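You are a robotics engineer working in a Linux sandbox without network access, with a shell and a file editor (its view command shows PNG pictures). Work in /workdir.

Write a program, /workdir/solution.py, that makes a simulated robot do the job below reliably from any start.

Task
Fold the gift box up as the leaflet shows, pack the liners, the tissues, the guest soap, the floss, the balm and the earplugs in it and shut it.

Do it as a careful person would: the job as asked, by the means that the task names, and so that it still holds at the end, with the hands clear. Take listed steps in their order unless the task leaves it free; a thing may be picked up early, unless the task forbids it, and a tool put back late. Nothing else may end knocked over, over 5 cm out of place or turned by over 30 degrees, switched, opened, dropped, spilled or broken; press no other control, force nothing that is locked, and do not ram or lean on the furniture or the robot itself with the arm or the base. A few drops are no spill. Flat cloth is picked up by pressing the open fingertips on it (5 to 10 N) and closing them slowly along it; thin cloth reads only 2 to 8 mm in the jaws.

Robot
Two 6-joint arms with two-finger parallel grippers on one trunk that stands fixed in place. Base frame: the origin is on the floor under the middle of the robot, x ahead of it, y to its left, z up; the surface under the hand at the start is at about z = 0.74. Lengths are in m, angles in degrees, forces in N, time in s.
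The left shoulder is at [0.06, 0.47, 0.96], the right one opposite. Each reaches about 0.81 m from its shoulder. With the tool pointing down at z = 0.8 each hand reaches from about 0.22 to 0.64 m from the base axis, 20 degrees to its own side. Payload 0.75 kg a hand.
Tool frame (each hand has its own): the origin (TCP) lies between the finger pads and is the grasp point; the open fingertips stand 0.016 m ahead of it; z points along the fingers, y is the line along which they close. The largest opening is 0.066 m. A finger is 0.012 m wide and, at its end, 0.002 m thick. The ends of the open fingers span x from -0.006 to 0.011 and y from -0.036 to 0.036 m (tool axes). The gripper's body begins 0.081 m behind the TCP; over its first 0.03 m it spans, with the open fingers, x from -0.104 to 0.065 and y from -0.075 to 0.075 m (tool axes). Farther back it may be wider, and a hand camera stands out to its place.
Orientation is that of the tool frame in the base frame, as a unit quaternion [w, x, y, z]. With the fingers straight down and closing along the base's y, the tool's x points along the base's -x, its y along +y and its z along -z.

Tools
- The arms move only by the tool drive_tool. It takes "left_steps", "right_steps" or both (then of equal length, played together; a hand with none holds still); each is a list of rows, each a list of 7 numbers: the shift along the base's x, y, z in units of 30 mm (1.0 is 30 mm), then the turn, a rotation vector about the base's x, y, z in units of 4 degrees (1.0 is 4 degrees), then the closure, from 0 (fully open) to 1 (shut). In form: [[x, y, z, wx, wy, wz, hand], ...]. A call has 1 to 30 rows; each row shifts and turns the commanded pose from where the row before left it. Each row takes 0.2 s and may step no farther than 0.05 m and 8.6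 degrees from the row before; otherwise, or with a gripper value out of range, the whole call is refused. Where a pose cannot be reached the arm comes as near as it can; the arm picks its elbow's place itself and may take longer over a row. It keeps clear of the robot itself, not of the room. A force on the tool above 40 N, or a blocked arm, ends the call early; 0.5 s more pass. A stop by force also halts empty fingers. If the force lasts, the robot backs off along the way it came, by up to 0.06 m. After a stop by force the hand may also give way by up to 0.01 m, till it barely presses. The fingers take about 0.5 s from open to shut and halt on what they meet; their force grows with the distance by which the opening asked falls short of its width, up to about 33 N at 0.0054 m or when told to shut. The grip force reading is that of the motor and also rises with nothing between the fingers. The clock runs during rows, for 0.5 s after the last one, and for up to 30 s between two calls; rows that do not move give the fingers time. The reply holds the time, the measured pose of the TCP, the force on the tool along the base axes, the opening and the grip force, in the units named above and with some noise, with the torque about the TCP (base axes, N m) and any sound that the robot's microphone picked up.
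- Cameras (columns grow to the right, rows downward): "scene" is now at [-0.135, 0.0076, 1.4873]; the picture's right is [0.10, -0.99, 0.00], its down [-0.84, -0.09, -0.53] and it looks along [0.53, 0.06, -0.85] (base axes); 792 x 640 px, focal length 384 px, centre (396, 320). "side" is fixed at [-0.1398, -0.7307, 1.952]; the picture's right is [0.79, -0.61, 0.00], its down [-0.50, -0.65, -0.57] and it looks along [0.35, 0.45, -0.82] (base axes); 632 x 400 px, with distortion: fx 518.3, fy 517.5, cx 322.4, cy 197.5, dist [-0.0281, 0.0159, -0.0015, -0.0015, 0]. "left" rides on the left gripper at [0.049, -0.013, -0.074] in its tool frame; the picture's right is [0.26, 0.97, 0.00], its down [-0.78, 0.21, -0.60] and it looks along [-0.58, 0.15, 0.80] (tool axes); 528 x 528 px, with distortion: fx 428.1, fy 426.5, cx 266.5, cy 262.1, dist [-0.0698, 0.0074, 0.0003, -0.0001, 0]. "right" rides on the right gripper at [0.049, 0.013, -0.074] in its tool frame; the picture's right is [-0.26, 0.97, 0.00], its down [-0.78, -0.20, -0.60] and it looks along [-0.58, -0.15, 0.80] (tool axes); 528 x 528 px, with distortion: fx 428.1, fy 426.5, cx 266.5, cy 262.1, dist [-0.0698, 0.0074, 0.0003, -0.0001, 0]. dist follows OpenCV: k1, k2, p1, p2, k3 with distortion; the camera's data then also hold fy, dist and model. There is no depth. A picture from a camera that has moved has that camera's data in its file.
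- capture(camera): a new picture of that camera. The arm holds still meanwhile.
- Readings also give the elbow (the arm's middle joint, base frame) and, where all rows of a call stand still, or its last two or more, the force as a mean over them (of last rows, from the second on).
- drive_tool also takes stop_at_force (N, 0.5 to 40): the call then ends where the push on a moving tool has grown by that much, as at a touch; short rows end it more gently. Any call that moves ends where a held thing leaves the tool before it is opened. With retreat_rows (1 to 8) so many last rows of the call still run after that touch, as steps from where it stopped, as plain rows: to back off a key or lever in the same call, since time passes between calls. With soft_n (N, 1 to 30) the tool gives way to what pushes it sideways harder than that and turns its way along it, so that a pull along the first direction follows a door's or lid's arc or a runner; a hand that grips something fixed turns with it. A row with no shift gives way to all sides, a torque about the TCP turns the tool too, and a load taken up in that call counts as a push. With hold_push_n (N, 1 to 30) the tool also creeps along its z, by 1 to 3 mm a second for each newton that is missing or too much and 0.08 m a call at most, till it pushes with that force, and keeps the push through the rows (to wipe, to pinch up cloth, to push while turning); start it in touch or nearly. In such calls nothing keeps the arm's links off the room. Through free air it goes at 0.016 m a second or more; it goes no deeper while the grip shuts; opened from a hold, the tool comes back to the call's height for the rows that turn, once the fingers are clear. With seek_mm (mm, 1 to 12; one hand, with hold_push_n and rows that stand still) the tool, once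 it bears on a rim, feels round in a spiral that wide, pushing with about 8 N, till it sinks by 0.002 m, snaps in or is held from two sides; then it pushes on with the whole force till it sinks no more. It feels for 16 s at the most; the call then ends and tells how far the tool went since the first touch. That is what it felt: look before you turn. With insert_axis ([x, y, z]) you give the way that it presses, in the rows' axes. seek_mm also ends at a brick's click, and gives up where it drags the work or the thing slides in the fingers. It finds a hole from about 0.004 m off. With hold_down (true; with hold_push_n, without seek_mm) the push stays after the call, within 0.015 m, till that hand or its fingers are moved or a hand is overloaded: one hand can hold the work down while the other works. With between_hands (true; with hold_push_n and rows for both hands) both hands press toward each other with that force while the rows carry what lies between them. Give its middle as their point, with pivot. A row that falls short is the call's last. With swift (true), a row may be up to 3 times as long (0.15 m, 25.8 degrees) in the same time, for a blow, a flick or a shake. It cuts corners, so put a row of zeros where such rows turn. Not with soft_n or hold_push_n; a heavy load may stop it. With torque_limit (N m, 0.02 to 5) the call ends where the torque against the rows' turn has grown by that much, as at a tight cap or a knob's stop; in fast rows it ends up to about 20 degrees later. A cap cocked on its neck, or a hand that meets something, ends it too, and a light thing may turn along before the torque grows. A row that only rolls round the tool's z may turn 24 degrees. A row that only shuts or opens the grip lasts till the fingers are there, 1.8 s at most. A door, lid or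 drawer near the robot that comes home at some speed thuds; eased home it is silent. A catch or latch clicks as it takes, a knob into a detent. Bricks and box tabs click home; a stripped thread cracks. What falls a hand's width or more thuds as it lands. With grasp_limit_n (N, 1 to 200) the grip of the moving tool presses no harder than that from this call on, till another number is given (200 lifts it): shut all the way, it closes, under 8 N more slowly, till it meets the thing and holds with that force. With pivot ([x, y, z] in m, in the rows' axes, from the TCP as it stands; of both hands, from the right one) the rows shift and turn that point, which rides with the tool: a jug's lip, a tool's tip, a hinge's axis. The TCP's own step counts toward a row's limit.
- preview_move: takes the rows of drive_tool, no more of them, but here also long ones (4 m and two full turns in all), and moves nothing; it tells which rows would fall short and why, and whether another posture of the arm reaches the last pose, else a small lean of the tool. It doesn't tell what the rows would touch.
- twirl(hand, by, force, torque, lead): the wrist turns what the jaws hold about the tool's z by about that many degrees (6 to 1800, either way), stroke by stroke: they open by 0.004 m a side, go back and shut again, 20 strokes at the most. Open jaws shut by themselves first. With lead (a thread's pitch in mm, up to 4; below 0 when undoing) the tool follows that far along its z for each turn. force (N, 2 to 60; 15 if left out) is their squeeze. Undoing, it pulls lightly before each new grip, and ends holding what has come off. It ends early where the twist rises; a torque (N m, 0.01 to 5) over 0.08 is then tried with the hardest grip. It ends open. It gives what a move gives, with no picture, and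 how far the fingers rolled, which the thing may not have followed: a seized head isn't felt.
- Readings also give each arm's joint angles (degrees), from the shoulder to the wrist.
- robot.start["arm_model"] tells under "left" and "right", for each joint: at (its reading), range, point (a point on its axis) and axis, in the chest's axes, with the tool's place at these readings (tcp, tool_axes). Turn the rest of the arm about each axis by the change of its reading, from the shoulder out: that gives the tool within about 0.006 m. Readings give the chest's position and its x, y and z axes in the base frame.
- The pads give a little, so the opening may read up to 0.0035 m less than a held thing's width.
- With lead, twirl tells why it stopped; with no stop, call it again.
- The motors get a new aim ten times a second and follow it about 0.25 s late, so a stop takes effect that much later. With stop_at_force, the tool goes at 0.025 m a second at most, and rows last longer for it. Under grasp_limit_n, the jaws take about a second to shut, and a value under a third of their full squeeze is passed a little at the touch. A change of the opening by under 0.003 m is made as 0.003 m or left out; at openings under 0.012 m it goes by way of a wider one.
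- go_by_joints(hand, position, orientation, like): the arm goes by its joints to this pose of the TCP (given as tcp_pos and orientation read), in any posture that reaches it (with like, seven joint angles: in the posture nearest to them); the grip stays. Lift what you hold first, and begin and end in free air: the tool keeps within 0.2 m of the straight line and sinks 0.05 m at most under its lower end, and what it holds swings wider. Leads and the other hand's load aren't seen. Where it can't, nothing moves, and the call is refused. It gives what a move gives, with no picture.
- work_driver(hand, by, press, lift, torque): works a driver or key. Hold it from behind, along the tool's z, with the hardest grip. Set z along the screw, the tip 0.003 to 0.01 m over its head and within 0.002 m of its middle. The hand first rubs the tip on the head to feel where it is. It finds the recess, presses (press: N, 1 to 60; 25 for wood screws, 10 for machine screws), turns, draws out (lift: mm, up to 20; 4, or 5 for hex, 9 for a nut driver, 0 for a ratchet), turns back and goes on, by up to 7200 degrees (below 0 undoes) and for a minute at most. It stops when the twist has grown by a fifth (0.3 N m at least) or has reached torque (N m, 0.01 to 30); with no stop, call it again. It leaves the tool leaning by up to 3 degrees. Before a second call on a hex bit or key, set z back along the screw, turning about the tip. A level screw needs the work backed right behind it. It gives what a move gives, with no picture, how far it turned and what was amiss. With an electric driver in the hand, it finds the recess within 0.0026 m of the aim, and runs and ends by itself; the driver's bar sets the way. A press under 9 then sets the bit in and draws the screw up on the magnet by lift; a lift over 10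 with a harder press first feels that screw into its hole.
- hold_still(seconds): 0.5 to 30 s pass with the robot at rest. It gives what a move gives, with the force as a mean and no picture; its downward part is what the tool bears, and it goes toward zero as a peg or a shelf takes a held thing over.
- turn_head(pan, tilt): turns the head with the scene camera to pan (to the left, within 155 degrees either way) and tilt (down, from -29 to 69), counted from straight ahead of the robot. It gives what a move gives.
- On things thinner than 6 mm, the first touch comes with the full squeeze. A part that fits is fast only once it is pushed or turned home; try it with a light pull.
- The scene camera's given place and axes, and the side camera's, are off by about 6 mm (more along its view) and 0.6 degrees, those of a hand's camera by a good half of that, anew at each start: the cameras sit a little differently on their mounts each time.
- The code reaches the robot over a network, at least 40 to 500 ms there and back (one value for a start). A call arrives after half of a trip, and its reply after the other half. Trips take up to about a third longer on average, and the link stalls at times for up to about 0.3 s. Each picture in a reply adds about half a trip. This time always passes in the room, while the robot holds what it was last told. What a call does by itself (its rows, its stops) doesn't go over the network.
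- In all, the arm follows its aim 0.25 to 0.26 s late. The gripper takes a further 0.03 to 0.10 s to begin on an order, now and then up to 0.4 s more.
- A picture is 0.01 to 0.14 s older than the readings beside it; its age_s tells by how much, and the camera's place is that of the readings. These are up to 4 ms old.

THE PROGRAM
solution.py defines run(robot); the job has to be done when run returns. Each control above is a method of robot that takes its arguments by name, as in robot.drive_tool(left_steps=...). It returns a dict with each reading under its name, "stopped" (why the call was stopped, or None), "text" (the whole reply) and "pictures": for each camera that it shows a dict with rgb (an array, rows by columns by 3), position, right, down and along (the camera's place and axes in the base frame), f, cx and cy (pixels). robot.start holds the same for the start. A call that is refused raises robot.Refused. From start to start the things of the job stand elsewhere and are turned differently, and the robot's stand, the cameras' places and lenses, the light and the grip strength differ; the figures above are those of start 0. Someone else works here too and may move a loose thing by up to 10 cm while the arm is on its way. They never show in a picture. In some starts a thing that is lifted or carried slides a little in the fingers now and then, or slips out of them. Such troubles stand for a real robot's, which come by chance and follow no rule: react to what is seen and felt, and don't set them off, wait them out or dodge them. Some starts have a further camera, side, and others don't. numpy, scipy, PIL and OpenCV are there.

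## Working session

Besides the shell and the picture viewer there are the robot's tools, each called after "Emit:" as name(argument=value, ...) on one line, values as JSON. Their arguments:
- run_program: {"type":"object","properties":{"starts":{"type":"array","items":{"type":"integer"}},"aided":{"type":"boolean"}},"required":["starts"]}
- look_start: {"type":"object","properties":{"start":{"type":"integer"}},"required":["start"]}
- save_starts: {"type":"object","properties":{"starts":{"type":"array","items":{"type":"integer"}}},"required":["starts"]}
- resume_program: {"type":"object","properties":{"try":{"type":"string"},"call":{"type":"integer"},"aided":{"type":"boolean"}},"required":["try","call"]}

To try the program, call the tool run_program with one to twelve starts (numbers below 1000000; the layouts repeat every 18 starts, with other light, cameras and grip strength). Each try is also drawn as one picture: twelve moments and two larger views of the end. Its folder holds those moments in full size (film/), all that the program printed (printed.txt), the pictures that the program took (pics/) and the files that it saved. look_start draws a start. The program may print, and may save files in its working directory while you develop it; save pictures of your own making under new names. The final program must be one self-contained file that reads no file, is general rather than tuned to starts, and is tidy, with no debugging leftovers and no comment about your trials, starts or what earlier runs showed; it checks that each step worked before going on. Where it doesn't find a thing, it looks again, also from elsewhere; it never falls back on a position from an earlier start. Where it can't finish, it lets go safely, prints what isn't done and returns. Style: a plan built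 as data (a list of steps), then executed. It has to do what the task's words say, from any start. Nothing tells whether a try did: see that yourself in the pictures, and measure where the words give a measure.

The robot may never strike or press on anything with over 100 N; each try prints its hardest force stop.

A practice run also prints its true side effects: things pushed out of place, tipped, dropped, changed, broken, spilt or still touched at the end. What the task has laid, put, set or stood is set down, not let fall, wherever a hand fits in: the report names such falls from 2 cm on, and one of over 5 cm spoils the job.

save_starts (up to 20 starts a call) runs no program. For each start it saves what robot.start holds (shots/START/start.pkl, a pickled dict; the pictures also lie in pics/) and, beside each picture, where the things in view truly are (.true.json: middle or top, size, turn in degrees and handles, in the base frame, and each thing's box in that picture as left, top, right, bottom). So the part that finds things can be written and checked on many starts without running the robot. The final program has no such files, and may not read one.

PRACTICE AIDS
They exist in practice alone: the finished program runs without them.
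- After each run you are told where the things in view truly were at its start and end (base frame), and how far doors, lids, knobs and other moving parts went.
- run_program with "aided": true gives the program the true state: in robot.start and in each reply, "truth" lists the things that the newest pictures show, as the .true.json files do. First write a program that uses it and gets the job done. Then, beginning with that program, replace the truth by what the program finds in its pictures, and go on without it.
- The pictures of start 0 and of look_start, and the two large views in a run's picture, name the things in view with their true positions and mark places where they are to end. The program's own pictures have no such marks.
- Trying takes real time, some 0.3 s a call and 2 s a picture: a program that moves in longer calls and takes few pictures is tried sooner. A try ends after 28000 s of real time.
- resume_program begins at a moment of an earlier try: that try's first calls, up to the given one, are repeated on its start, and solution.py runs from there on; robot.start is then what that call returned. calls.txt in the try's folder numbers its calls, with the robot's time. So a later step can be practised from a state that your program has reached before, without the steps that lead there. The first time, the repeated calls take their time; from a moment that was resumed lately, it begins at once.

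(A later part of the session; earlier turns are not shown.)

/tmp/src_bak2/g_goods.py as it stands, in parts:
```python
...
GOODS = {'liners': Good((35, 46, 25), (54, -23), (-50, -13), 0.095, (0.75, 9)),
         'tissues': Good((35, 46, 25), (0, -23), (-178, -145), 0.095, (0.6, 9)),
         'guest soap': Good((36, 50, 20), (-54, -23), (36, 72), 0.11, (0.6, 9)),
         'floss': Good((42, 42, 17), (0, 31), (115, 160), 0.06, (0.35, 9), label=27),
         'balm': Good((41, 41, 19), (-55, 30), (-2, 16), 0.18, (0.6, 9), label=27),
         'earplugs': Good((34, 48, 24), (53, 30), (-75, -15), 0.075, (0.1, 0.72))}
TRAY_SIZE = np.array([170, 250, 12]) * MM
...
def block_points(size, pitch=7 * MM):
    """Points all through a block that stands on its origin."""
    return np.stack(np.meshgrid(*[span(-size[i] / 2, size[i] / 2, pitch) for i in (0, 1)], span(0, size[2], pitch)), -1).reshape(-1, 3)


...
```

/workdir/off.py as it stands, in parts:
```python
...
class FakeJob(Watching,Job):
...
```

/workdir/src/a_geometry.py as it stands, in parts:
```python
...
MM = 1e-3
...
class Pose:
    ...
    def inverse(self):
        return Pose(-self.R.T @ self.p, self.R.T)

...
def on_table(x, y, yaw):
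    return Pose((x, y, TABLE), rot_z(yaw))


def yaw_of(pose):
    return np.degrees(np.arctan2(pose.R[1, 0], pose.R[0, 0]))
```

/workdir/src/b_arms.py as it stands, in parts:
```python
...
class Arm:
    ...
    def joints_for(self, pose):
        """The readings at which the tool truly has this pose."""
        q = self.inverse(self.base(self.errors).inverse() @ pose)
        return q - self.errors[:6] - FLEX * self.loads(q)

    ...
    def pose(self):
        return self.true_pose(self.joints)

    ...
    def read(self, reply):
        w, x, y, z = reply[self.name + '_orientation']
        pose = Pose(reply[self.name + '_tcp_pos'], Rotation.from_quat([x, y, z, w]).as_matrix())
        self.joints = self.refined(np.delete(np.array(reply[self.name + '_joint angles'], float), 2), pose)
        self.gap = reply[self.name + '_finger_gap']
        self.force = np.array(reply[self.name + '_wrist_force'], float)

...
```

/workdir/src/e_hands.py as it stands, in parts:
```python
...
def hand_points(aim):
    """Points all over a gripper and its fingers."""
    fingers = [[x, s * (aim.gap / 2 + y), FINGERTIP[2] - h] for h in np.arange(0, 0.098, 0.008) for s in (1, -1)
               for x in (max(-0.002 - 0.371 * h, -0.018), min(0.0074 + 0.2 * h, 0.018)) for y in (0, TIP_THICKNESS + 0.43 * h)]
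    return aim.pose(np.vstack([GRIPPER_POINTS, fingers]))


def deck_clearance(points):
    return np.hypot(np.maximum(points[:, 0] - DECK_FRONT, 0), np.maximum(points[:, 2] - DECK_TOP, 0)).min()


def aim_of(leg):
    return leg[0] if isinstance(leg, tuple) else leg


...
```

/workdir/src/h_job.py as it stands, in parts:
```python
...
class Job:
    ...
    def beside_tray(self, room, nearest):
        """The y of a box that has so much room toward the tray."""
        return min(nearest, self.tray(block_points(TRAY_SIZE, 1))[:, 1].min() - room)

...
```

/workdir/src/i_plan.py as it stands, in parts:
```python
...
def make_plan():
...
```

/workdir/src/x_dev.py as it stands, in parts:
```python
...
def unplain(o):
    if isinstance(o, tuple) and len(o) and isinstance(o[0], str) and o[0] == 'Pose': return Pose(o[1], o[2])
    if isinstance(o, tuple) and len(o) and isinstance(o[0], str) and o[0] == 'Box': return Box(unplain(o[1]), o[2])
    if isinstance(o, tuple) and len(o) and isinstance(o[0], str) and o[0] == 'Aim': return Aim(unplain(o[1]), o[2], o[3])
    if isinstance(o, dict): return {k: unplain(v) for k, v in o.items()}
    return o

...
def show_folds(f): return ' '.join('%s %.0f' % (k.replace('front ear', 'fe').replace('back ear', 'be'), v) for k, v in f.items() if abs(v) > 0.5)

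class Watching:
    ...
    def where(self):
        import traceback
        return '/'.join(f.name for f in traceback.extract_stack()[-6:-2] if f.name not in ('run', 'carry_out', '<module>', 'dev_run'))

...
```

```bash
cd /workdir && cat src/a_geometry.py src/c_box.py
```

```text
import contextlib
import functools
import itertools
import re
from collections import namedtuple

import cv2
import numpy as np
from scipy.ndimage import gaussian_filter, map_coordinates, maximum_filter1d
from scipy.optimize import least_squares
from scipy.spatial import ConvexHull, cKDTree
from scipy.spatial.transform import Rotation

# ---------------------------------------------------------------- geometry

MM = 1e-3
TABLE = 0.74
DECK_FRONT, DECK_TOP = 0.18, 0.833      # the plate on which the arms stand
UP = np.array([0.0, 0.0, 1.0])
DOWN = np.diag([-1.0, 1.0, -1.0])


class Trouble(Exception):
    """A step did not work and could not be put right."""


def unit(v):
    v = np.asarray(v, float)
    return v / (np.linalg.norm(v, axis=-1, keepdims=True) + 1e-12)


def turn(axis, degrees):
    """Rotation matrix about a unit axis."""
    x, y, z = axis
    c, s = np.cos(np.radians(degrees)), np.sin(np.radians(degrees))
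    k = 1 - c
    return np.array([[c + x * x * k, x * y * k - z * s, x * z * k + y * s],
                     [x * y * k + z * s, c + y * y * k, y * z * k - x * s],
                     [x * z * k - y * s, y * z * k + x * s, c + z * z * k]])


def rot_x(degrees):
    return turn((1, 0, 0), degrees)


def rot_y(degrees):
    return turn((0, 1, 0), degrees)


def rot_z(degrees):
    return turn((0, 0, 1), degrees)


def from_vector(degrees):
    size = float(np.linalg.norm(degrees))
    return turn(np.asarray(degrees) / size, size) if size > 1e-12 else np.eye(3)


def to_vector(matrix):
    return Rotation.from_matrix(matrix).as_rotvec(degrees=True)


def wrap(degrees, period=360.0):
    return (degrees + period / 2) % period - period / 2


def span(first, last, step):
    return np.linspace(first, last, int(np.ceil(abs(last - first) / step)) + 1)


class Pose:
    """A frame: its origin p and its axes, the columns of R."""

    def __init__(self, p=(0, 0, 0), R=None):
        self.p = np.array(p, float)
        self.R = np.eye(3) if R is None else np.array(R, float)

    def __matmul__(self, other):
        return Pose(self.p + self.R @ other.p, self.R @ other.R)

    def __call__(self, points):
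        return np.asarray(points, float) @ self.R.T + self.p

    def inverse(self):
        return Pose(-self.R.T @ self.p, self.R.T)

    def shifted(self, by):
        return Pose(self.p + by, self.R)

    def toward(self, other, share):
        swing = to_vector(other.R @ self.R.T)
        return Pose(self.p + share * (other.p - self.p), from_vector(share * swing) @ self.R)

    def gap(self, other):
        """Distance and angle to another frame."""
        return np.linalg.norm(other.p - self.p), np.linalg.norm(to_vector(other.R @ self.R.T))


def about(point, axis, degrees):
    """The motion that turns about a line."""
    R = turn(axis, degrees)
    return Pose(np.asarray(point) - R @ point, R)


def on_table(x, y, yaw):
    return Pose((x, y, TABLE), rot_z(yaw))


def yaw_of(pose):
    return np.degrees(np.arctan2(pose.R[1, 0], pose.R[0, 0]))


# ----------------------------------------------------------------- the box
# Box frame: origin on the table under the floor's middle, y toward the front wall, z up.
# Side +1 is the one at +x. Outlines are those of the flat blank, in mm.

CARD = 3 * MM
HALF_WIDTH, HALF_DEPTH, HEIGHT = 101.5 * MM, 76.5 * MM, 51 * MM


def mirrored(half):
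    return half + [(-x, y) for x, y in half[::-1]]


def make_panels():
    """Each panel's parent, a point on its crease, the crease's axis, and its outline."""
    panels = {
        'floor': (None, (0, 0), (1, 0), mirrored([(101.5, -76.5), (101.5, 76.5)])),
        'front': ('floor', (0, 76.5), (1, 0), mirrored([(103, 76.5), (103, 126.8)])),
        'rim': ('front', (0, 126.8), (1, 0), mirrored([(99, 126.8), (99, 133.3)])),
        'inner': ('rim', (0, 133.3), (1, 0), mirrored([(99, 133.3), (96.1, 182.3), (73.5, 182.3), (72, 185.3),
                                                       (40, 185.3), (38.5, 182.3)])),
        'back': ('floor', (0, -76.5), (-1, 0), mirrored([(102.5, -127), (102.5, -76.5)])),
        'lid': ('back', (0, -127), (-1, 0), mirrored([(98, -270.5), (98, -127)])),
        'flap': ('lid', (0, -270.5), (-1, 0), mirrored([(80.8, -312.3), (93, -270.5)])),
    }
    for s, sign in ((1, '+'), (-1, '-')):
        def half(outline):
            return [(s * x, y) for x, y in outline][::s]
        panels['side' + sign] = ('floor', (s * 101.5, 0), (0, -s), half([(101.5, -73.5), (152, -73.5), (152, 73.5), (101.5, 73.5)]))
        panels['front ear' + sign] = ('side' + sign, (0, 73.5), (1, 0),
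                                      half([(105, 73.5), (150.1, 73.5), (150.1, 113.7), (140, 133.8), (105, 133.8)]))
        panels['back ear' + sign] = ('side' + sign, (0, -73.5), (-1, 0),
                                     half([(105, -131), (140, -131), (150.1, -111), (150.1, -73.5), (105, -73.5)]))
        panels['wing' + sign] = ('lid', (s * 98, 0), (0, -s), half([(98, -263), (139.5, -247.2), (139.5, -180), (131.5, -162.5),
                                                                    (122, -147), (112, -137.3), (98, -131.5)]))
    return {name: (parent, np.array([*point, 0]) * MM + UP * CARD / 2, np.array([*axis, 0.0]),
                   np.c_[np.array(outline) * MM, np.full(len(outline), CARD / 2)])
            for name, (parent, point, axis, outline) in panels.items()}


PANELS = make_panels()
SLOTS = [np.array([(37.7, 68.3), (37.7, 72.8), (74.4, 72.8), (74.4, 68.3)])[::s] * [s * MM, MM] for s in (1, -1)]


class Box:
    """Where the box lies and how far each crease is folded."""

    def __init__(self, pose, folds=None):
        self.pose = pose
        self.folds = {name: 0.0 for name in PANELS}
        self.folds.update(folds or {})

    def changed(self, folds):
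        return Box(self.pose, {**self.folds, **folds})

    @property
    def slope(self):
        return self.folds['back'] + self.folds['lid']

    def sloped(self, slope):
        """The box with its lid at a slope. Back wall and lid share the bend till the wall meets its ears."""
        back = np.clip(self.folds['back'] + 0.75 * (slope - self.slope), 0, 90)
        return self.changed({'back': back, 'lid': slope - back})

    def frames(self):
        """For each panel, the motion from the flat blank's coordinates to the base frame."""
        frames = {}
        for name, (parent, point, axis, _) in PANELS.items():
            frames[name] = frames[parent] @ about(point, axis, self.folds[name]) if parent else self.pose
        return frames

    def raised_points(self):
        points = np.vstack([frame(PANEL_POINTS[name]) for name, frame in self.frames().items()])
        return points[points[:, 2] > TABLE + 8 * MM]


def panel_points(outline, pitch=8 * MM):
    """Points all over a panel."""
    low, high = outline.min(0), outline.max(0)
    grid = np.stack(np.meshgrid(span(low[0], high[0], pitch), span(low[1], high[1], pitch), low[2]), -1).reshape(-1, 3)
    contour = (outline[:, :2] / MM).astype(np.float32)
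    return grid[[cv2.pointPolygonTest(contour, tuple(point[:2] / MM), True) > -1 for point in grid]]


PANEL_POINTS = {name: panel_points(panel[3]) for name, panel in PANELS.items()}


def flat_mask(resolution, margin=0.04):
    """The flat blank as a picture from above, and the box coordinates of its first pixel."""
    corner = np.array([-0.152, -0.313]) - margin
    size = np.ceil((np.array([0.304, 0.499]) + 2 * margin) / resolution).astype(int)
    mask = np.zeros(size[::-1], np.uint8)
    for _, _, _, outline in PANELS.values():
        cv2.fillPoly(mask, [np.round((outline[:, :2] - corner) / resolution * 16).astype(np.int32)], 1, shift=4)
    return mask, corner


def flat_edges():
    """Points along the flat blank's cut edges, with their outward normals."""
    mask, corner = flat_mask(0.5 * MM)
    points, normals = [], []
    for outline in [panel[3][:, :2] for panel in PANELS.values()] + SLOTS:
        for a, b in zip(outline, np.roll(outline, -1, 0)):
            length = np.linalg.norm(b - a)
            normal = unit([b[1] - a[1], a[0] - b[0]])
            for along in np.arange(3 * MM, length - 2.9 * MM, 5 * MM):
                point = a + unit(b - a) * along
                column, row = np.round((point + 5 * MM * normal - corner) / (0.5 * MM)).astype(int)
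                if not mask[row, column] or any(outline is slot for slot in SLOTS):
                    points.append([*point, CARD])
                    normals.append([*normal, 0])
    return np.array(points), np.array(normals)


FLAT_EDGES = flat_edges()



class Crease:
    """A place on a panel's crease, and the arcs that the panel sweeps about it."""

    def __init__(self, box, name, along=0.0):
        parent, point, axis, _ = PANELS[name]
        frame = box.frames()[parent]
        self.origin = frame(point + np.abs(axis) * along)
        self.axis, self.inward = frame.R @ axis, frame.R[:, 2]
        self.out = np.cross(self.inward, self.axis)

    def radial(self, angle):
        return turn(self.axis, angle) @ self.out

    def tangent(self, angle):
        return turn(self.axis, angle) @ self.inward

    def outside(self, angle, radius):
        """A point on the panel's outer face."""
        return self.origin + radius * self.radial(angle) - CARD / 2 * self.tangent(angle)
```

```bash
cd /workdir && cat > t50.py <<'EOF'
# replay a step offline from a saved state, print the ways
exec(open('/workdir/off.py').read().split("if __name__")[0])
def load(run, st):
    S = unplain(pickle.load(open('/workdir/runs/%s/%s.state' % (run, st), 'rb')))
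    j = FakeJob(int(run.split('start')[1]) % 18); j.__dict__.update(S['job'])
    for k, a in j.body.arms.items(): a.__dict__.update(S['arms'][k])
    return j
if __name__ == '__main__':
  for run in sys.argv[1].split(','):
    k = int(sys.argv[2]); j = load(run, 's%02d' % k); print('####', run, show_folds(j.box.folds), j.box.pose.p / MM)
    mv = j.move
    def move(ways, **o):
        print(' move', j.where())
        for a, w in ways.items():
            for i in sorted({0, 1, len(w) // 2, len(w) - 1}):
                if i < len(w): print('    ', a.name, i, aim_of(w[i]).pose.p / MM, np.round(a.joints_for(aim_of(w[i]).pose)), 'deck %.0f' % (deck_clearance(hand_points(aim_of(w[i]))) / MM))
        mv(ways, **o)
    j.move = move
    step = make_plan()[k]; step.action(j, *step.arguments)
EOF
python3 t50.py 104_start41,104_start35 8 | cut -c1-150
```

```text
#### 104_start41 side+ 87 fe+ 91 be+ 92 side- 82 fe- -13 be- 93 [ 361.9 -223.   740. ]
 move fold_ear/hold/press
     left 0 [440.6 -53.3 850. ] [ 46.  58.  42.  34.  62. -68.] deck 216
     left 1 [440.6 -53.3 770.8] [ 46.  65.  43.  36.  55. -73.] deck 195
     left 2 [440.6 -53.3 760.8] [ 46.  67.  43.  36.  54. -74.] deck 194
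     left 3 [440.6 -53.3 759.8] [ 46.  67.  43.  37.  54. -74.] deck 194
 move fold_ear/work/approach
     right 0 [ 247.  -118.4  850. ] [  62.   19.  107.   -2.   55. -168.] deck 42
 move fold_ear/work/against
     right 0 [ 247.  -118.4  808.6] [  62.   24.  108.   -2.   48. -168.] deck 23
     right 1 [ 253.4 -118.6  764. ] [  61.   30.  108.   -2.   42. -169.] deck 12
     right 15 [ 305.1 -151.1  773.9] [  53.   29.  108.   -2.   43. -133.] deck 29
     right 29 [ 303.  -133.7  827.7] [  54.   24.  103.   -2.   53. -148.] deck 78
     left 0 [440.6 -53.3 759.8] [ 46.  67.  43.  37.  54. -74.] deck 194
     left 1 [440.6 -53.3 759.8] [ 46.  67.  43.  37.  54. -74.] deck 194
     left 15 [440.6 -53.3 759.8] [ 46.  67.  43.  37.  54. -74.] deck 194
     left 29 [440.6 -53.3 759.8] [ 46.  67.  43.  37.  54. -74.] deck 194
 move fold_ear/work/approach
     right 0 [ 293.9 -129.3  827. ] [ 56.  24. 104.  -2.  53. -87.] deck 76
     right 1 [ 284.7 -124.9  826.3] [ 57.  24. 104.  -2.  52. -27.] deck 67
     right 2 [ 275.6 -120.5  825.7] [ 58.  24. 105.  -2.  52.  34.] deck 60
     right 4 [ 257.3 -111.6  824.4] [ 61.  24. 105.  -2.  52. 155.] deck 42
 move fold_ear/work/against
     right 0 [ 257.3 -111.6  824.4] [ 61.  24. 105.  -2.  52. 155.] deck 42
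     right 1 [ 257.3 -111.6  789.4] [ 61.  28. 106.  -2.  46. 155.] deck 28
     right 15 [ 269.3 -185.   785.9] [ 54.  21. 120.  -2.  39. 148.] deck 36
     right 30 [ 266.8 -130.1  840. ] [ 59.  20. 107.  -2.  53. 153.] deck 48
     left 0 [440.6 -53.3 759.8] [ 46.  67.  43.  37.  54. -74.] deck 194
     left 1 [440.6 -53.3 759.8] [ 46.  67.  43.  37.  54. -74.] deck 194
     left 15 [440.6 -53.3 759.8] [ 46.  67.  43.  37.  54. -74.] deck 194
     left 30 [440.6 -53.3 759.8] [ 46.  67.  43.  37.  54. -74.] deck 194
 move fold_ear/see/lift
     left 0 [440.6 -53.3 769.8] [ 46.  65.  43.  36.  55. -73.] deck 195
     left 1 [440.6 -53.3 850. ] [ 46.  58.  42.  34.  62. -68.] deck 216
     right 0 [ 266.8 -130.1  850. ] [ 59.  19. 107.  -2.  55. 153.] deck 53
     right 1 [ 266.8 -130.1  851. ] [ 59.  19. 107.  -2.  55. 153.] deck 53
 move fold_ear/see
     left 0 [287.8 -27.4 946.2] [ 66.  46.  41.   0.  94. -15.] deck 121
     left 1 [287.8 -27.4 946.2] [ 66.  46.  41.   0.  94. -15.] deck 121
     right 0 [ 299.7 -179.9  873.6] [ 51.  13. 110.  -4.  57. 102.] deck 91
     right 1 [ 332.6 -229.7  896.3] [ 43.   9. 112.  -6.  60.  51.] deck 149
     right 3 [ 398.3 -329.4  941.5] [ 26.   5. 107.  -9.  68. -52.] deck 205
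     right 5 [ 431.2 -379.2  964.2] [  18.    7.  101.  -11.   72. -104.] deck 250
   CLOSE hands/deck [  6  57 100] at [0 0 0] of 6 in fold_ear/see/move
#### 104_start35 side+ 89 fe+ 87 be+ 89 side- 80 fe- -10 be- 89 [ 365.6 -220.   740. ]
 move fold_ear/hold/press
     left 0 [436.9 -48.7 850. ] [ 47.  59.  39.  26.  70. -66.] deck 213
     left 1 [436.9 -48.7 771. ] [ 47.  66.  41.  28.  62. -70.] deck 190
     left 2 [436.9 -48.7 761. ] [ 47.  67.  40.  28.  61. -71.] deck 189
     left 3 [436.9 -48.7 760. ] [ 47.  67.  40.  28.  61. -71.] deck 189
 move fold_ear/work/approach
     right 0 [ 243.7 -122.7  850. ] [  63.   18.  108.   -1.   54. -165.] deck 41
 move fold_ear/work/against
     right 0 [ 243.7 -122.7  807.7] [  63.   24.  110.   -1.   47. -165.] deck 22
     right 1 [ 251.7 -122.6  763.4] [  62.   30.  110.   -1.   41. -166.] deck 11
     right 15 [ 305.2 -151.4  775.5] [  53.   29.  108.   -1.   44. -141.] deck 30
     right 29 [ 302.4 -133.3  829. ] [  55.   24.  104.   -1.   53. -157.] deck 79
     left 0 [436.9 -48.7 760. ] [ 47.  67.  40.  28.  61. -71.] deck 189
     left 1 [436.9 -48.7 760. ] [ 47.  67.  40.  28.  61. -71.] deck 189
     left 15 [436.9 -48.7 760. ] [ 47.  67.  40.  28.  61. -71.] deck 189
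     left 29 [436.9 -48.7 760. ] [ 47.  67.  40.  28.  61. -71.] deck 189
   CLOSE hands/deck [35 11 61] at [10  1  0] of 30 in fold_ear/work/against/move
 move fold_ear/work/approach
     right 0 [ 293.2 -129.3  828. ] [ 56.  24. 104.  -1.  53. -96.] deck 77
     right 1 [ 284.  -125.2  827.1] [ 58.  24. 105.  -1.  53. -36.] deck 67
     right 2 [ 274.8 -121.2  826.2] [ 59.  24. 105.  -1.  52.  25.] deck 60
     right 4 [ 256.4 -113.2  824.4] [ 62.  24. 106.  -1.  52. 146.] deck 41
 move fold_ear/work/against
     right 0 [ 256.4 -113.2  824.4] [ 62.  24. 106.  -1.  52. 146.] deck 41
     right 1 [ 256.4 -113.2  789.4] [ 62.  28. 107.  -1.  46. 146.] deck 27
     right 15 [ 271.5 -185.9  785.9] [ 54.  22. 120.  -1.  40. 138.] deck 38
     right 30 [ 266.7 -131.2  840. ] [ 59.  20. 108.  -1.  53. 143.] deck 49
     left 0 [436.9 -48.7 760. ] [ 47.  67.  40.  28.  61. -71.] deck 189
     left 1 [436.9 -48.7 760. ] [ 47.  67.  40.  28.  61. -71.] deck 189
     left 15 [436.9 -48.7 760. ] [ 47.  67.  40.  28.  61. -71.] deck 189
     left 30 [436.9 -48.7 760. ] [ 47.  67.  40.  28.  61. -71.] deck 189
 move fold_ear/see/lift
     left 0 [436.9 -48.7 770. ] [ 47.  66.  41.  28.  62. -70.] deck 189
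     left 1 [436.9 -48.7 850. ] [ 47.  59.  39.  26.  70. -66.] deck 213
     right 0 [ 266.7 -131.2  850. ] [ 59.  19. 107.  -1.  55. 143.] deck 53
     right 1 [ 266.7 -131.2  851. ] [ 59.  19. 107.  -1.  55. 143.] deck 53
 move fold_ear/see
     left 0 [291.7 -24.2 950.2] [ 65.  45.  41.  -0.  98. -19.] deck 127
     left 1 [291.7 -24.2 950.2] [ 65.  45.  41.  -0.  98. -19.] deck 127
     right 0 [ 299.9 -180.7  875.7] [ 52.  13. 111.  -3.  57.  93.] deck 92
     right 1 [ 333.1 -230.3  900.4] [ 44.   8. 112.  -5.  61.  43.] deck 153
     right 3 [ 399.4 -329.5  949.8] [ 27.   5. 106.  -9.  69. -60.] deck 210
     right 5 [ 432.6 -379.   974.5] [  19.    6.  100.  -10.   74. -111.] deck 257
   CLOSE hands/deck [  4  57 100] at [0 0 0] of 6 in fold_ear/see/move
```

```bash
cd /workdir && cat > t51.py <<'EOF'
exec(open('/workdir/off.py').read().split("if __name__")[0])
for f in sys.argv[1:]:
    S = unplain(pickle.load(open('/workdir/runs/%s.pkl' % f, 'rb')))
    print(f, 'fit', S['fit'].pose.p[:2] / MM, round(yaw_of(S['fit'].pose), 1), show_folds(S['fit'].folds))
    print('    true', S['true'].pose.p[:2] / MM, round(yaw_of(S['true'].pose), 1), show_folds({n: S['true'].folds[n] for n in S['fresh']}))
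EOF
python3 t51.py 104_start35/see_152 104_start35/see_164 104_start35/see_179 104_start41/see_153 104_start45/see_152; ls runs/104_start35/film; cat runs/104_start35/printed.txt | head; cat t46.py | head -30
```

```text
104_start35/see_152 fit [ 365.6 -220. ] 0.7 side+ 89 fe+ 87 be+ 89 side- 80 fe- -10 be- 89
    true [ 365.6 -220.5] 0.8 fe- -9 be+ 88
104_start35/see_164 fit [ 371.9 -223.5] 0.4 front 1 inner -1 back -1 lid 1 flap -1 side+ 89 fe+ 87 be+ 89 side- 88 fe- -7 be- 89 wing- 1
    true [ 371.7 -224. ] 0.4 fe- -7 be+ 88 front 1
104_start35/see_179 fit [ 370.4 -221. ] 0.5 front 1 inner -1 back -1 lid 1 flap -1 side+ 89 fe+ 87 be+ 89 side- 82 fe- 88 be- 89 wing- 1
    true [ 370.5 -221.3] 0.5 fe- 87 be+ 88
104_start41/see_153 fit [ 361.9 -223. ] -1.7 side+ 87 fe+ 91 be+ 92 side- 82 fe- -13 be- 93
    true [ 363.1 -223.4] -1.6 fe- -12 be+ 91
104_start45/see_152 fit [ 367.6 -217.9] -0.8 side+ 85 fe+ 90 be+ 91 side- 85 fe- -15 be- 92
    true [ 367.3 -218. ] -0.6 fe- -14 be+ 90
00_0s.png
01_92s.png
02_198s.png
03_426s.png
04_627s.png
05_762s.png
06_884s.png
07_955s.png
08_1042s.png
09_1135s.png
10_1197s.png
11_1269s.png
exec(open('pv.py').read())
# t46.py size cols  run/see ...   (cam letters s l r after a colon)
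size=float(sys.argv[1]); cols=int(sys.argv[2]); ims=[]
for a in sys.argv[3:]:
    a,cams=(a+':slr').split(':')[:2]
    for f in sorted(glob.glob('runs/'+a+'.pkl')):
        D=load(f); b=D.get('fit') or D['true']
        for c in cams:
            for p in D['pics']:
                if (p.arm.name[0] if p.arm else 's')==c.lower(): ims.append(crop(p,b.pose([0,.03,.02]),size,1600//cols,lines=wire(b) if c.isupper() else (),text=f[5:-4]))
sheet(ims,cols)
```

```bash
cd /workdir && for s in 26 35; do echo "--- $s"; awk '/^== 9/,/^== 12/' runs/104_start$s/log.txt | cut -c1-250; done; grep -n "surveyed" runs/104_start{26,35}/log.txt | cut -c1-200
```

```text
--- 26
== 9 bend the front wall up (#182)
  see #195 t544 q0.96 366,-218,1  front 30 side+ 91
== 10 fold the wall top over (#195)
  see #203 t570 q0.97 367,-229,1  front 12 rim 62
== 11 press the inner wall down till its tabs click (#203)
  see #214 t598 q0.93 328,-136,-10  side- 89
    ~lock #219 e[11  9 -1] F[-8 29 14] g58 [ 4 -2] -1 inner 1 rim 66 front 25 fe+ 88 fe- 88 
    ~lock #221 e[-4 -2  0] F[-8 19 12] g40 [6 1] -2 inner 67 front 84 rim 67 fe- 89 fe+ 89 
    g39.8
    g41.3
    g40.6
    g40.3
    g40.6
    g40.3
    g41.3
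    g40.8
   #237 drive_tool: stopped in row 8 (left hand): the arm was blocked; the commanded pose is now the measured one
press the inner wall down till its tabs click: an arm was stopped: stopped in row 8 (left hand): the arm was blocked; the commanded pose is now the measured one
  see #247 t670 q0.89 5s 323,-141,-11  front 46 rim 83(48!) inner 1(40!) be+ 83
    ~lock #252 e[-1  0  0] F[-5  8  6] g56 [2 1] 0 rim 61 inner 40 front 50 fe- 89 fe+ 89 
    ~lock #254 e[4 4 1] F[-6 22 11] g45 [2 1] 1 front 72 inner 52 rim 62 fe- 90 fe+ 89 
    g42.7
    g40.6
    g40.3
    g40.3
    g40.1
    g39.8
    g39.8
    g39.6
   F#270 l[ 14 -26 -23]
   #271 drive_tool: stopped in row 4 (left hand): the arm was blocked; the commanded pose is now the measured one
press the inner wall down till its tabs click: an arm was stopped: stopped in row 4 (left hand): the arm was blocked; the commanded pose is now the measured one
  see #281 t745 q0.88 3s 318,-148,-12  rim 83(43!) inner -1(41!)
  see #292 t775 q0.88 329,-139,-10  rim 83(43!) inner -1(41!)
    ~lock #297 e[1 0 0] F[-6  8  6] g56 [2 1] 0 rim 60 inner 42 front 50 fe+ 89 fe- 89 
    ~lock #299 e[4 4 1] F[-6 21 11] g44 [2 1] 0 front 73 inner 46 rim 53 fe- 89 fe+ 89 
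    g40.3
    g39.4
    g39.6
    g39.4
    g39.1
    g38.6
    g38.4
    g38.2
   #315 drive_tool: stopped in row 8 (left hand): the held thing left the tool; the commanded pose is now the measured one
  see #324 t843 q0.92 326,-170,-11  front 45 rim 49(35!) inner 17(31!) side+ 91 side- 89
 GAVE UP
--- 35
== 9 bend the front wall up (#179)
  see #192 t546 q0.95 371,-223,1  front 31 side+ 91
== 10 fold the wall top over (#192)
  see #200 t572 q0.97 371,-236,1  front 13 rim 62
== 11 press the inner wall down till its tabs click (#200)
  see #211 t601 q0.99 329,-153,-10  side- 88
    ~lock #216 e[-2  1 -1] F[-6 11  5] g56 [2 1] 0 rim 96 inner 5 front 47 fe- 86 fe+ 87 
    ~lock #218 e[-5  2  1] F[-9 25 12] g36 [5 3] 0 inner 49 front 88 rim 97 fe- 90 fe+ 90 
    g15.0
    g8.4
   #222 drive_tool: heard: click, click
    g8.4
  see #230 t650 q0.92 335,-152,-11  front 90 rim 85(82!) inner 96 side+ 91 fe+ 96 side- 89 fe- 97(90!)
== 12 bend the back wall up (#230)
runs/104_start26/log.txt:2:surveyed [ 451.4 -180.4] -30.3 off [ 0.6 -1.9] -0.0 tray [454. 210.] -87 
runs/104_start35/log.txt:2:surveyed [ 450.5 -280.2] -4.9 off [ 4.5 -1. ] -0.2 tray [434.  90.] -69 
```

```bash
cd /workdir && cat src/g_goods.py && cat > t52.py <<'EOF'
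exec(open('/workdir/off.py').read().split("if __name__")[0])
for i in range(18):
    j = FakeJob(i); y = max(j.beside_tray(0.13, -0.137), -0.156); P = on_table(0.33, y, -10).inverse()
    t = P(j.tray(block_points(TRAY_SIZE))); t = t[np.abs(t[:, 0]) < .03]
    g = np.vstack([P(p(block_points(GOODS[n].size))) for n, p in j.real.items()]); g = g[np.abs(g[:, 0]) < .03]
    print(i, round(y, 3), 'tray y', round(t[:, 1].min(initial=1) / MM), 'goods y', round(g[:, 1].min(initial=1) / MM), 'z', round(g[g[:, 1] < .22, 2].max(initial=0) / MM))
EOF
python3 t52.py
```

```text
# ---------------------------------------------------------------- the goods
# A good's frame: origin in the middle of its foot, x along the width by which it is taken, y along its length.

class Good:
    """One of the goods: its size and its place in the box (mm), and the colour of its wrapping or else of its label."""

    def __init__(self, size, place, hues, saturation, brightness, label=0):
        self.size, self.place = np.array(size) * MM, np.array([*place, 3]) * MM
        self.hues, self.saturation, self.brightness, self.label = hues, saturation, brightness, label * MM

    def likeness(self, picture):
        """How much each pixel looks like it, from 0 to 1."""
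        hue, saturation, brightness = picture.colours
        like = (np.clip((np.ptp(self.hues) / 2 - np.abs(wrap(hue - np.mean(self.hues)))) / 5 + 0.5, 0, 1)
                * np.clip(4 * (saturation / self.saturation - 1) + 0.5, 0, 1) * (self.brightness[0] < brightness) * (brightness < self.brightness[1]))
        lettering = int(0.022 * picture.focal[0] / (picture.pose.p[2] - TABLE)) | 1
        return cv2.morphologyEx(like.astype(np.float32), cv2.MORPH_CLOSE, np.ones((lettering, lettering)))

    def template(self, yaw, slant, half=50):
        """Its look from above in mm: for its coloured top, against what lies around its sides, which show at a slant."""
        extent = [self.label] * 2 if self.label else self.size[:2]
        top = np.array([[-1, -1], [1, -1], [1, 1], [-1, 1]]) * extent / MM / 2 @ rot_z(yaw)[:2, :2].T + half
        template = np.zeros((2 * half + 1,) * 2, np.float32)
        outline = cv2.convexHull(np.round(16 * np.vstack([top, top + (not self.label) * slant * self.size[2] / MM])).astype(np.int32))
        cv2.polylines(template, [outline], True, -1, 12, shift=4)
        cv2.fillConvexPoly(template, outline, 0.3, shift=4)
        cv2.fillConvexPoly(template, np.round(16 * top).astype(np.int32), 1, shift=4)
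        return template / template[template > 0].sum()


GOODS = {'liners': Good((35, 46, 25), (54, -23), (-50, -13), 0.095, (0.75, 9)),
         'tissues': Good((35, 46, 25), (0, -23), (-178, -145), 0.095, (0.6, 9)),
         'guest soap': Good((36, 50, 20), (-54, -23), (36, 72), 0.11, (0.6, 9)),
         'floss': Good((42, 42, 17), (0, 31), (115, 160), 0.06, (0.35, 9), label=27),
         'balm': Good((41, 41, 19), (-55, 30), (-2, 16), 0.18, (0.6, 9), label=27),
         'earplugs': Good((34, 48, 24), (53, 30), (-75, -15), 0.075, (0.1, 0.72))}
TRAY_SIZE = np.array([170, 250, 12]) * MM


def search_tray(picture):
    hue, saturation, brightness = picture.colours
    slate = (brightness > 0.25) & (brightness < 0.7) & (np.abs(wrap(hue + 130)) < 45) & (saturation > 0.012)
    mask = np.pad(np.ones(np.round(TRAY_SIZE[1::-1] / CELL).astype(int), np.uint8), 6)
    evidence = np.where(slate, 1.0, np.where((brightness > 0.7) & (saturation < 0.05), -1.0, 0.0))
    return search_shape(picture, evidence, mask, -(np.array(mask.shape[::-1]) - 1) * CELL / 2, np.arange(-90, 90, 3.0))


def find_good(good, pictures, near=None):
    """A good's pose in the pictures, anywhere on the table or near a point, and how well they show it, up to 1."""
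    likes, top = [good.likeness(picture) for picture in pictures], TABLE + CARD + good.size[2]
    if near is None:
        xs, ys, width = np.arange(0.12, 0.66, CELL), np.arange(-0.4, 0.55, CELL), int((good.label or good.size[0]) / CELL)
        plans = [picture.from_above(like, xs, ys, top) for picture, like in zip(pictures, likes)]
        _, _, _, (column, row) = cv2.minMaxLoc(sum(cv2.blur(plan, (width,) * 2) - cv2.blur(plan, (3 * width,) * 2) for plan in plans))
        near = np.array([xs[column], ys[row]])
    xs, ys = near[:2, None] + np.arange(-75, 76) * MM
    plans = [picture.from_above(like, xs, ys, top) for picture, like in zip(pictures, likes)]
    slants = [(picture.pose.p[:2] - near[:2]) / (picture.pose.p[2] - TABLE) for picture in pictures]
    best = (-np.inf, None, 0.0)
    for yaw in np.arange(0, 90 if good.label else 180, 2.5):
        scores = np.array([cv2.matchTemplate(plan, good.template(yaw, slant), cv2.TM_CCORR) for plan, slant in zip(plans, slants)])
        _, score, _, (column, row) = cv2.minMaxLoc(scores.sum(0))
        if score > best[0]:
            best = (score, Pose((xs[column + 50], ys[row + 50], TABLE + CARD), rot_z(yaw)), scores[:, row, column].max())
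    return best[1:]


def block_points(size, pitch=7 * MM):
    """Points all through a block that stands on its origin."""
    return np.stack(np.meshgrid(*[span(-size[i] / 2, size[i] / 2, pitch) for i in (0, 1)], span(0, size[2], pitch)), -1).reshape(-1, 3)


def lies_inside(box, pose):
    x, y, _ = box.pose.inverse()(pose.p)
    return abs(x) < 0.083 and -0.06 < y < 0.053


def free_place(box, name, others):
    """A good's own place in the box or, where another has got into it, the nearest one with room for the fingers."""
    good = GOODS[name]
    taken = cKDTree(box.pose.inverse()(np.vstack([box.pose([1, 1, 0]), *others]))[:, :2])
    footprint = block_points((good.size + [0.018, 0, 0]) * [1, 1, 0])[:, :2]
    spots = [good.place] + [np.array([x, y, 3]) * MM for x in range(-60, 61, 5) for y in range(-35, 36, 5)]
    return box.pose @ Pose(max(spots, key=lambda spot: 50 * min(taken.query(footprint + spot[:2])[0].min(), 0.004) - np.linalg.norm(spot - good.place)))


def good_grip(pose, lean, flip, gap):
    """The aim at which the fingers stand low on either side of a good, the wrist leaning along its length."""
    return fingertip_at(pose([0, -0.00012 * lean, 7 * MM]), hand_axes(flip * pose.R[:, 0], pose.R[:, 1] * lean), gap=gap)


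def carrying_aims(arm, name, pose, place, obstacles, limit):
    """The grip on a good and the aim that sets it down, within reach and with the most room.
    The hand keeps short of a limit in x, which rises like a leaning board."""
    width, length, _ = GOODS[name].size
    obstacles = cKDTree(obstacles)

    def room(aim):
        if not arm.follows([aim, aim.backed(0.07), aim.shifted(UP * 0.075)]) or arm.slack(aim.pose) < 0.012:
            return -np.inf
        points = hand_points(aim)
        body = points[:len(GRIPPER_POINTS)]
        return min(obstacles.query(body, distance_upper_bound=0.03)[0].min() / 0.018,
                   obstacles.query(points[len(body):], distance_upper_bound=0.03)[0].min() / 0.008, deck_clearance(points) / 0.015,
                   (limit + 0.57 * (points[:, 2] - TABLE) - points[:, 0]).min() / 0.015 + 1, (body[:, 2].min() - TABLE) / 0.02, 1.0)

    best = (-np.inf, None)
    for flip, lean in itertools.product((1, -1), range(0, 41, 5)):
        takes = [good_grip(pose @ Pose(R=rot_z(yaw)), lean, flip, min(width + spare, OPENING))
                 for yaw in range(0, 360, {'balm': 20, 'floss': 90}.get(name, 180)) for spare in (0.02, 0.012)]
        take = max(takes, key=lambda aim: room(aim) + 20 * aim.gap - 0.0005 * abs(arm.joints_for(aim.pose)[5]))
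        for tilt in (0, 5, 10, 15):
            tipped = about(place([0, length / 2, 0]), place.R[:, 0], -tilt)
            put = Aim(tipped @ good_grip(place, lean, flip, 0).pose, width + 0.006)
            score = min(room(take), room(put)) - 0.012 * tilt - 0.003 * lean
            if score > best[0]:
                best = (score, (take, put))
    if best[0] < -0.1:
        raise Trouble(f'the {name} cannot be reached')
    return best[1]
0 -0.137 tray y 216 goods y 244 z 0
1 -0.137 tray y 189 goods y 223 z 0
2 -0.14 tray y 131 goods y 162 z 28
3 -0.138 tray y 169 goods y 196 z 29
4 -0.137 tray y 246 goods y 271 z 0
5 -0.137 tray y 342 goods y 367 z 0
6 -0.137 tray y 259 goods y 281 z 0
7 -0.137 tray y 162 goods y 191 z 24
8 -0.137 tray y 256 goods y 286 z 0
9 -0.156 tray y 139 goods y 166 z 21
10 -0.137 tray y 140 goods y 168 z 29
11 -0.137 tray y 173 goods y 204 z 29
12 -0.137 tray y 297 goods y 328 z 0
13 -0.137 tray y 176 goods y 203 z 29
14 -0.137 tray y 148 goods y 184 z 28
15 -0.137 tray y 278 goods y 375 z 0
16 -0.137 tray y 223 goods y 247 z 0
17 -0.156 tray y 123 goods y 160 z 24
```

```bash
cd /workdir && awk '/^== 12/,/^END/' runs/104_start35/log.txt | cut -c1-250
```

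```text
== 12 bend the back wall up (#230)
  see #241 t678 q0.97 400,-149,-0 
  see #254 t721 q0.96 399,-148,-0  back 32 lid 4(0!)
== 13 fold the far wing in (#254)
    ~roll #263 e[-1  2  1] F[ 0  0 -6] g30 [0 1] 0 wing+ 71 
    ~sq9 #266 e[-2  2  1] F[12 -2 -6] g30 [-3  9] -2 wing+ 100 back 34 
    ~sq27 #268 e[ 3 -1  2] F[-1  0  4] g15 [-9 10] -5 wing+ 118 back 35 
  see #275 t787 q0.93 389,-130,-3  rim 81(95!) inner 98(84!) back 34 lid -0 wing+ 73
  see #286 t816 q0.97 398,-147,-0  rim 81(95!) inner 98(84!)
    ~sq9 #291 e[-1  2  1] F[12 -2 -6] g30 [0 4] 0 wing+ 118 
    ~sq27 #293 e[1 2 0] F[1 1 4] g13 [0 4] 0 wing+ 161 lid -2 
  see #300 t854 q0.97 396,-139,-1  rim 81(95!) inner 98(84!) back 29 lid -0 wing+ 92
== 14 fold the near wing in (#300)
    ~roll #307 e[-2  3 -2] F[-1  1 -8] g30 [-1  0] -1 wing- 71 
    ~sq9 #310 e[0 0 0] F[-5 -1 -7] g30 [ 0 -2] 0 wing- 119 
   #311 drive_tool: stopped in row 9 (right hand): the held thing left the tool; the commanded pose is now the measured one
    ~sq27 #313 e[ 1 -2  0] F[-7 -1  1] g13 [ 5 -3] 4 wing- 149 lid -6 
  see #321 t907 q0.96 402,-136,4  rim 81(95!) inner 98(84!) back 28 lid 1 wing- 86
  see #332 t936 q0.96 398,-148,-0  rim 81(95!) inner 98(84!)
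    ~sq9 #337 e[ 2 -1  2] F[-4 -1 -7] g30 [ 0 -1] 1 wing- 116 lid -1 
   #338 drive_tool: stopped in row 10 (right hand): the held thing left the tool; the commanded pose is now the measured one
    ~sq27 #340 e[ 3 -3  2] F[-3  0  0] g14 [4 1] 4 wing- 148 lid -3 
  see #349 t976 q0.96 403,-138,8  rim 81(95!) inner 98(84!) back 26 lid 3(-2!) wing- 88
== 15 fold the flap in (#349)
  see #360 t1004 q0.97 399,-150,-0  rim 81(95!) inner 98(84!)
  see #371 t1042 q0.95 396,-140,-1  rim 81(95!) inner 98(84!) back 23 lid 3(-2!) flap 72
== 16 pack the liners (#371)
  see #382 t1072 q0.94 324,-132,-0  rim 81(95!) inner 98(84!)
  goods #386 t1080 in 0
  goods #395 t1104 in 1 [ 53. -20.]
== 17 pack the tissues (#395)
  goods #405 t1134 in 2 [  0. -21.]
== 18 pack the guest soap (#405)
  goods #414 t1157 in 3 [-54. -19.]
== 19 pack the floss (#414)
  goods #423 t1177 in 4 [ 0. 33.]
== 20 pack the balm (#423)
  goods #432 t1197 in 5 [-53.  38.]
== 21 pack the earplugs (#432)
  goods #441 t1219 in 6 [57. 38.]
== 22 shut the lid (#441)
  see #445 t1226 q0.94 328,-130,-1  rim 81(95!) inner 98(84!)
    e3
    e3
    e3
    e4
    e5
    e4
    e2
  see #460 t1268 q0.92 328,-116,-2  rim 81(93!) inner 98(86!) back 89 lid 88 flap 73(89!) wing+ 84 be- 79 wing- 80(88!)
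END #460
```

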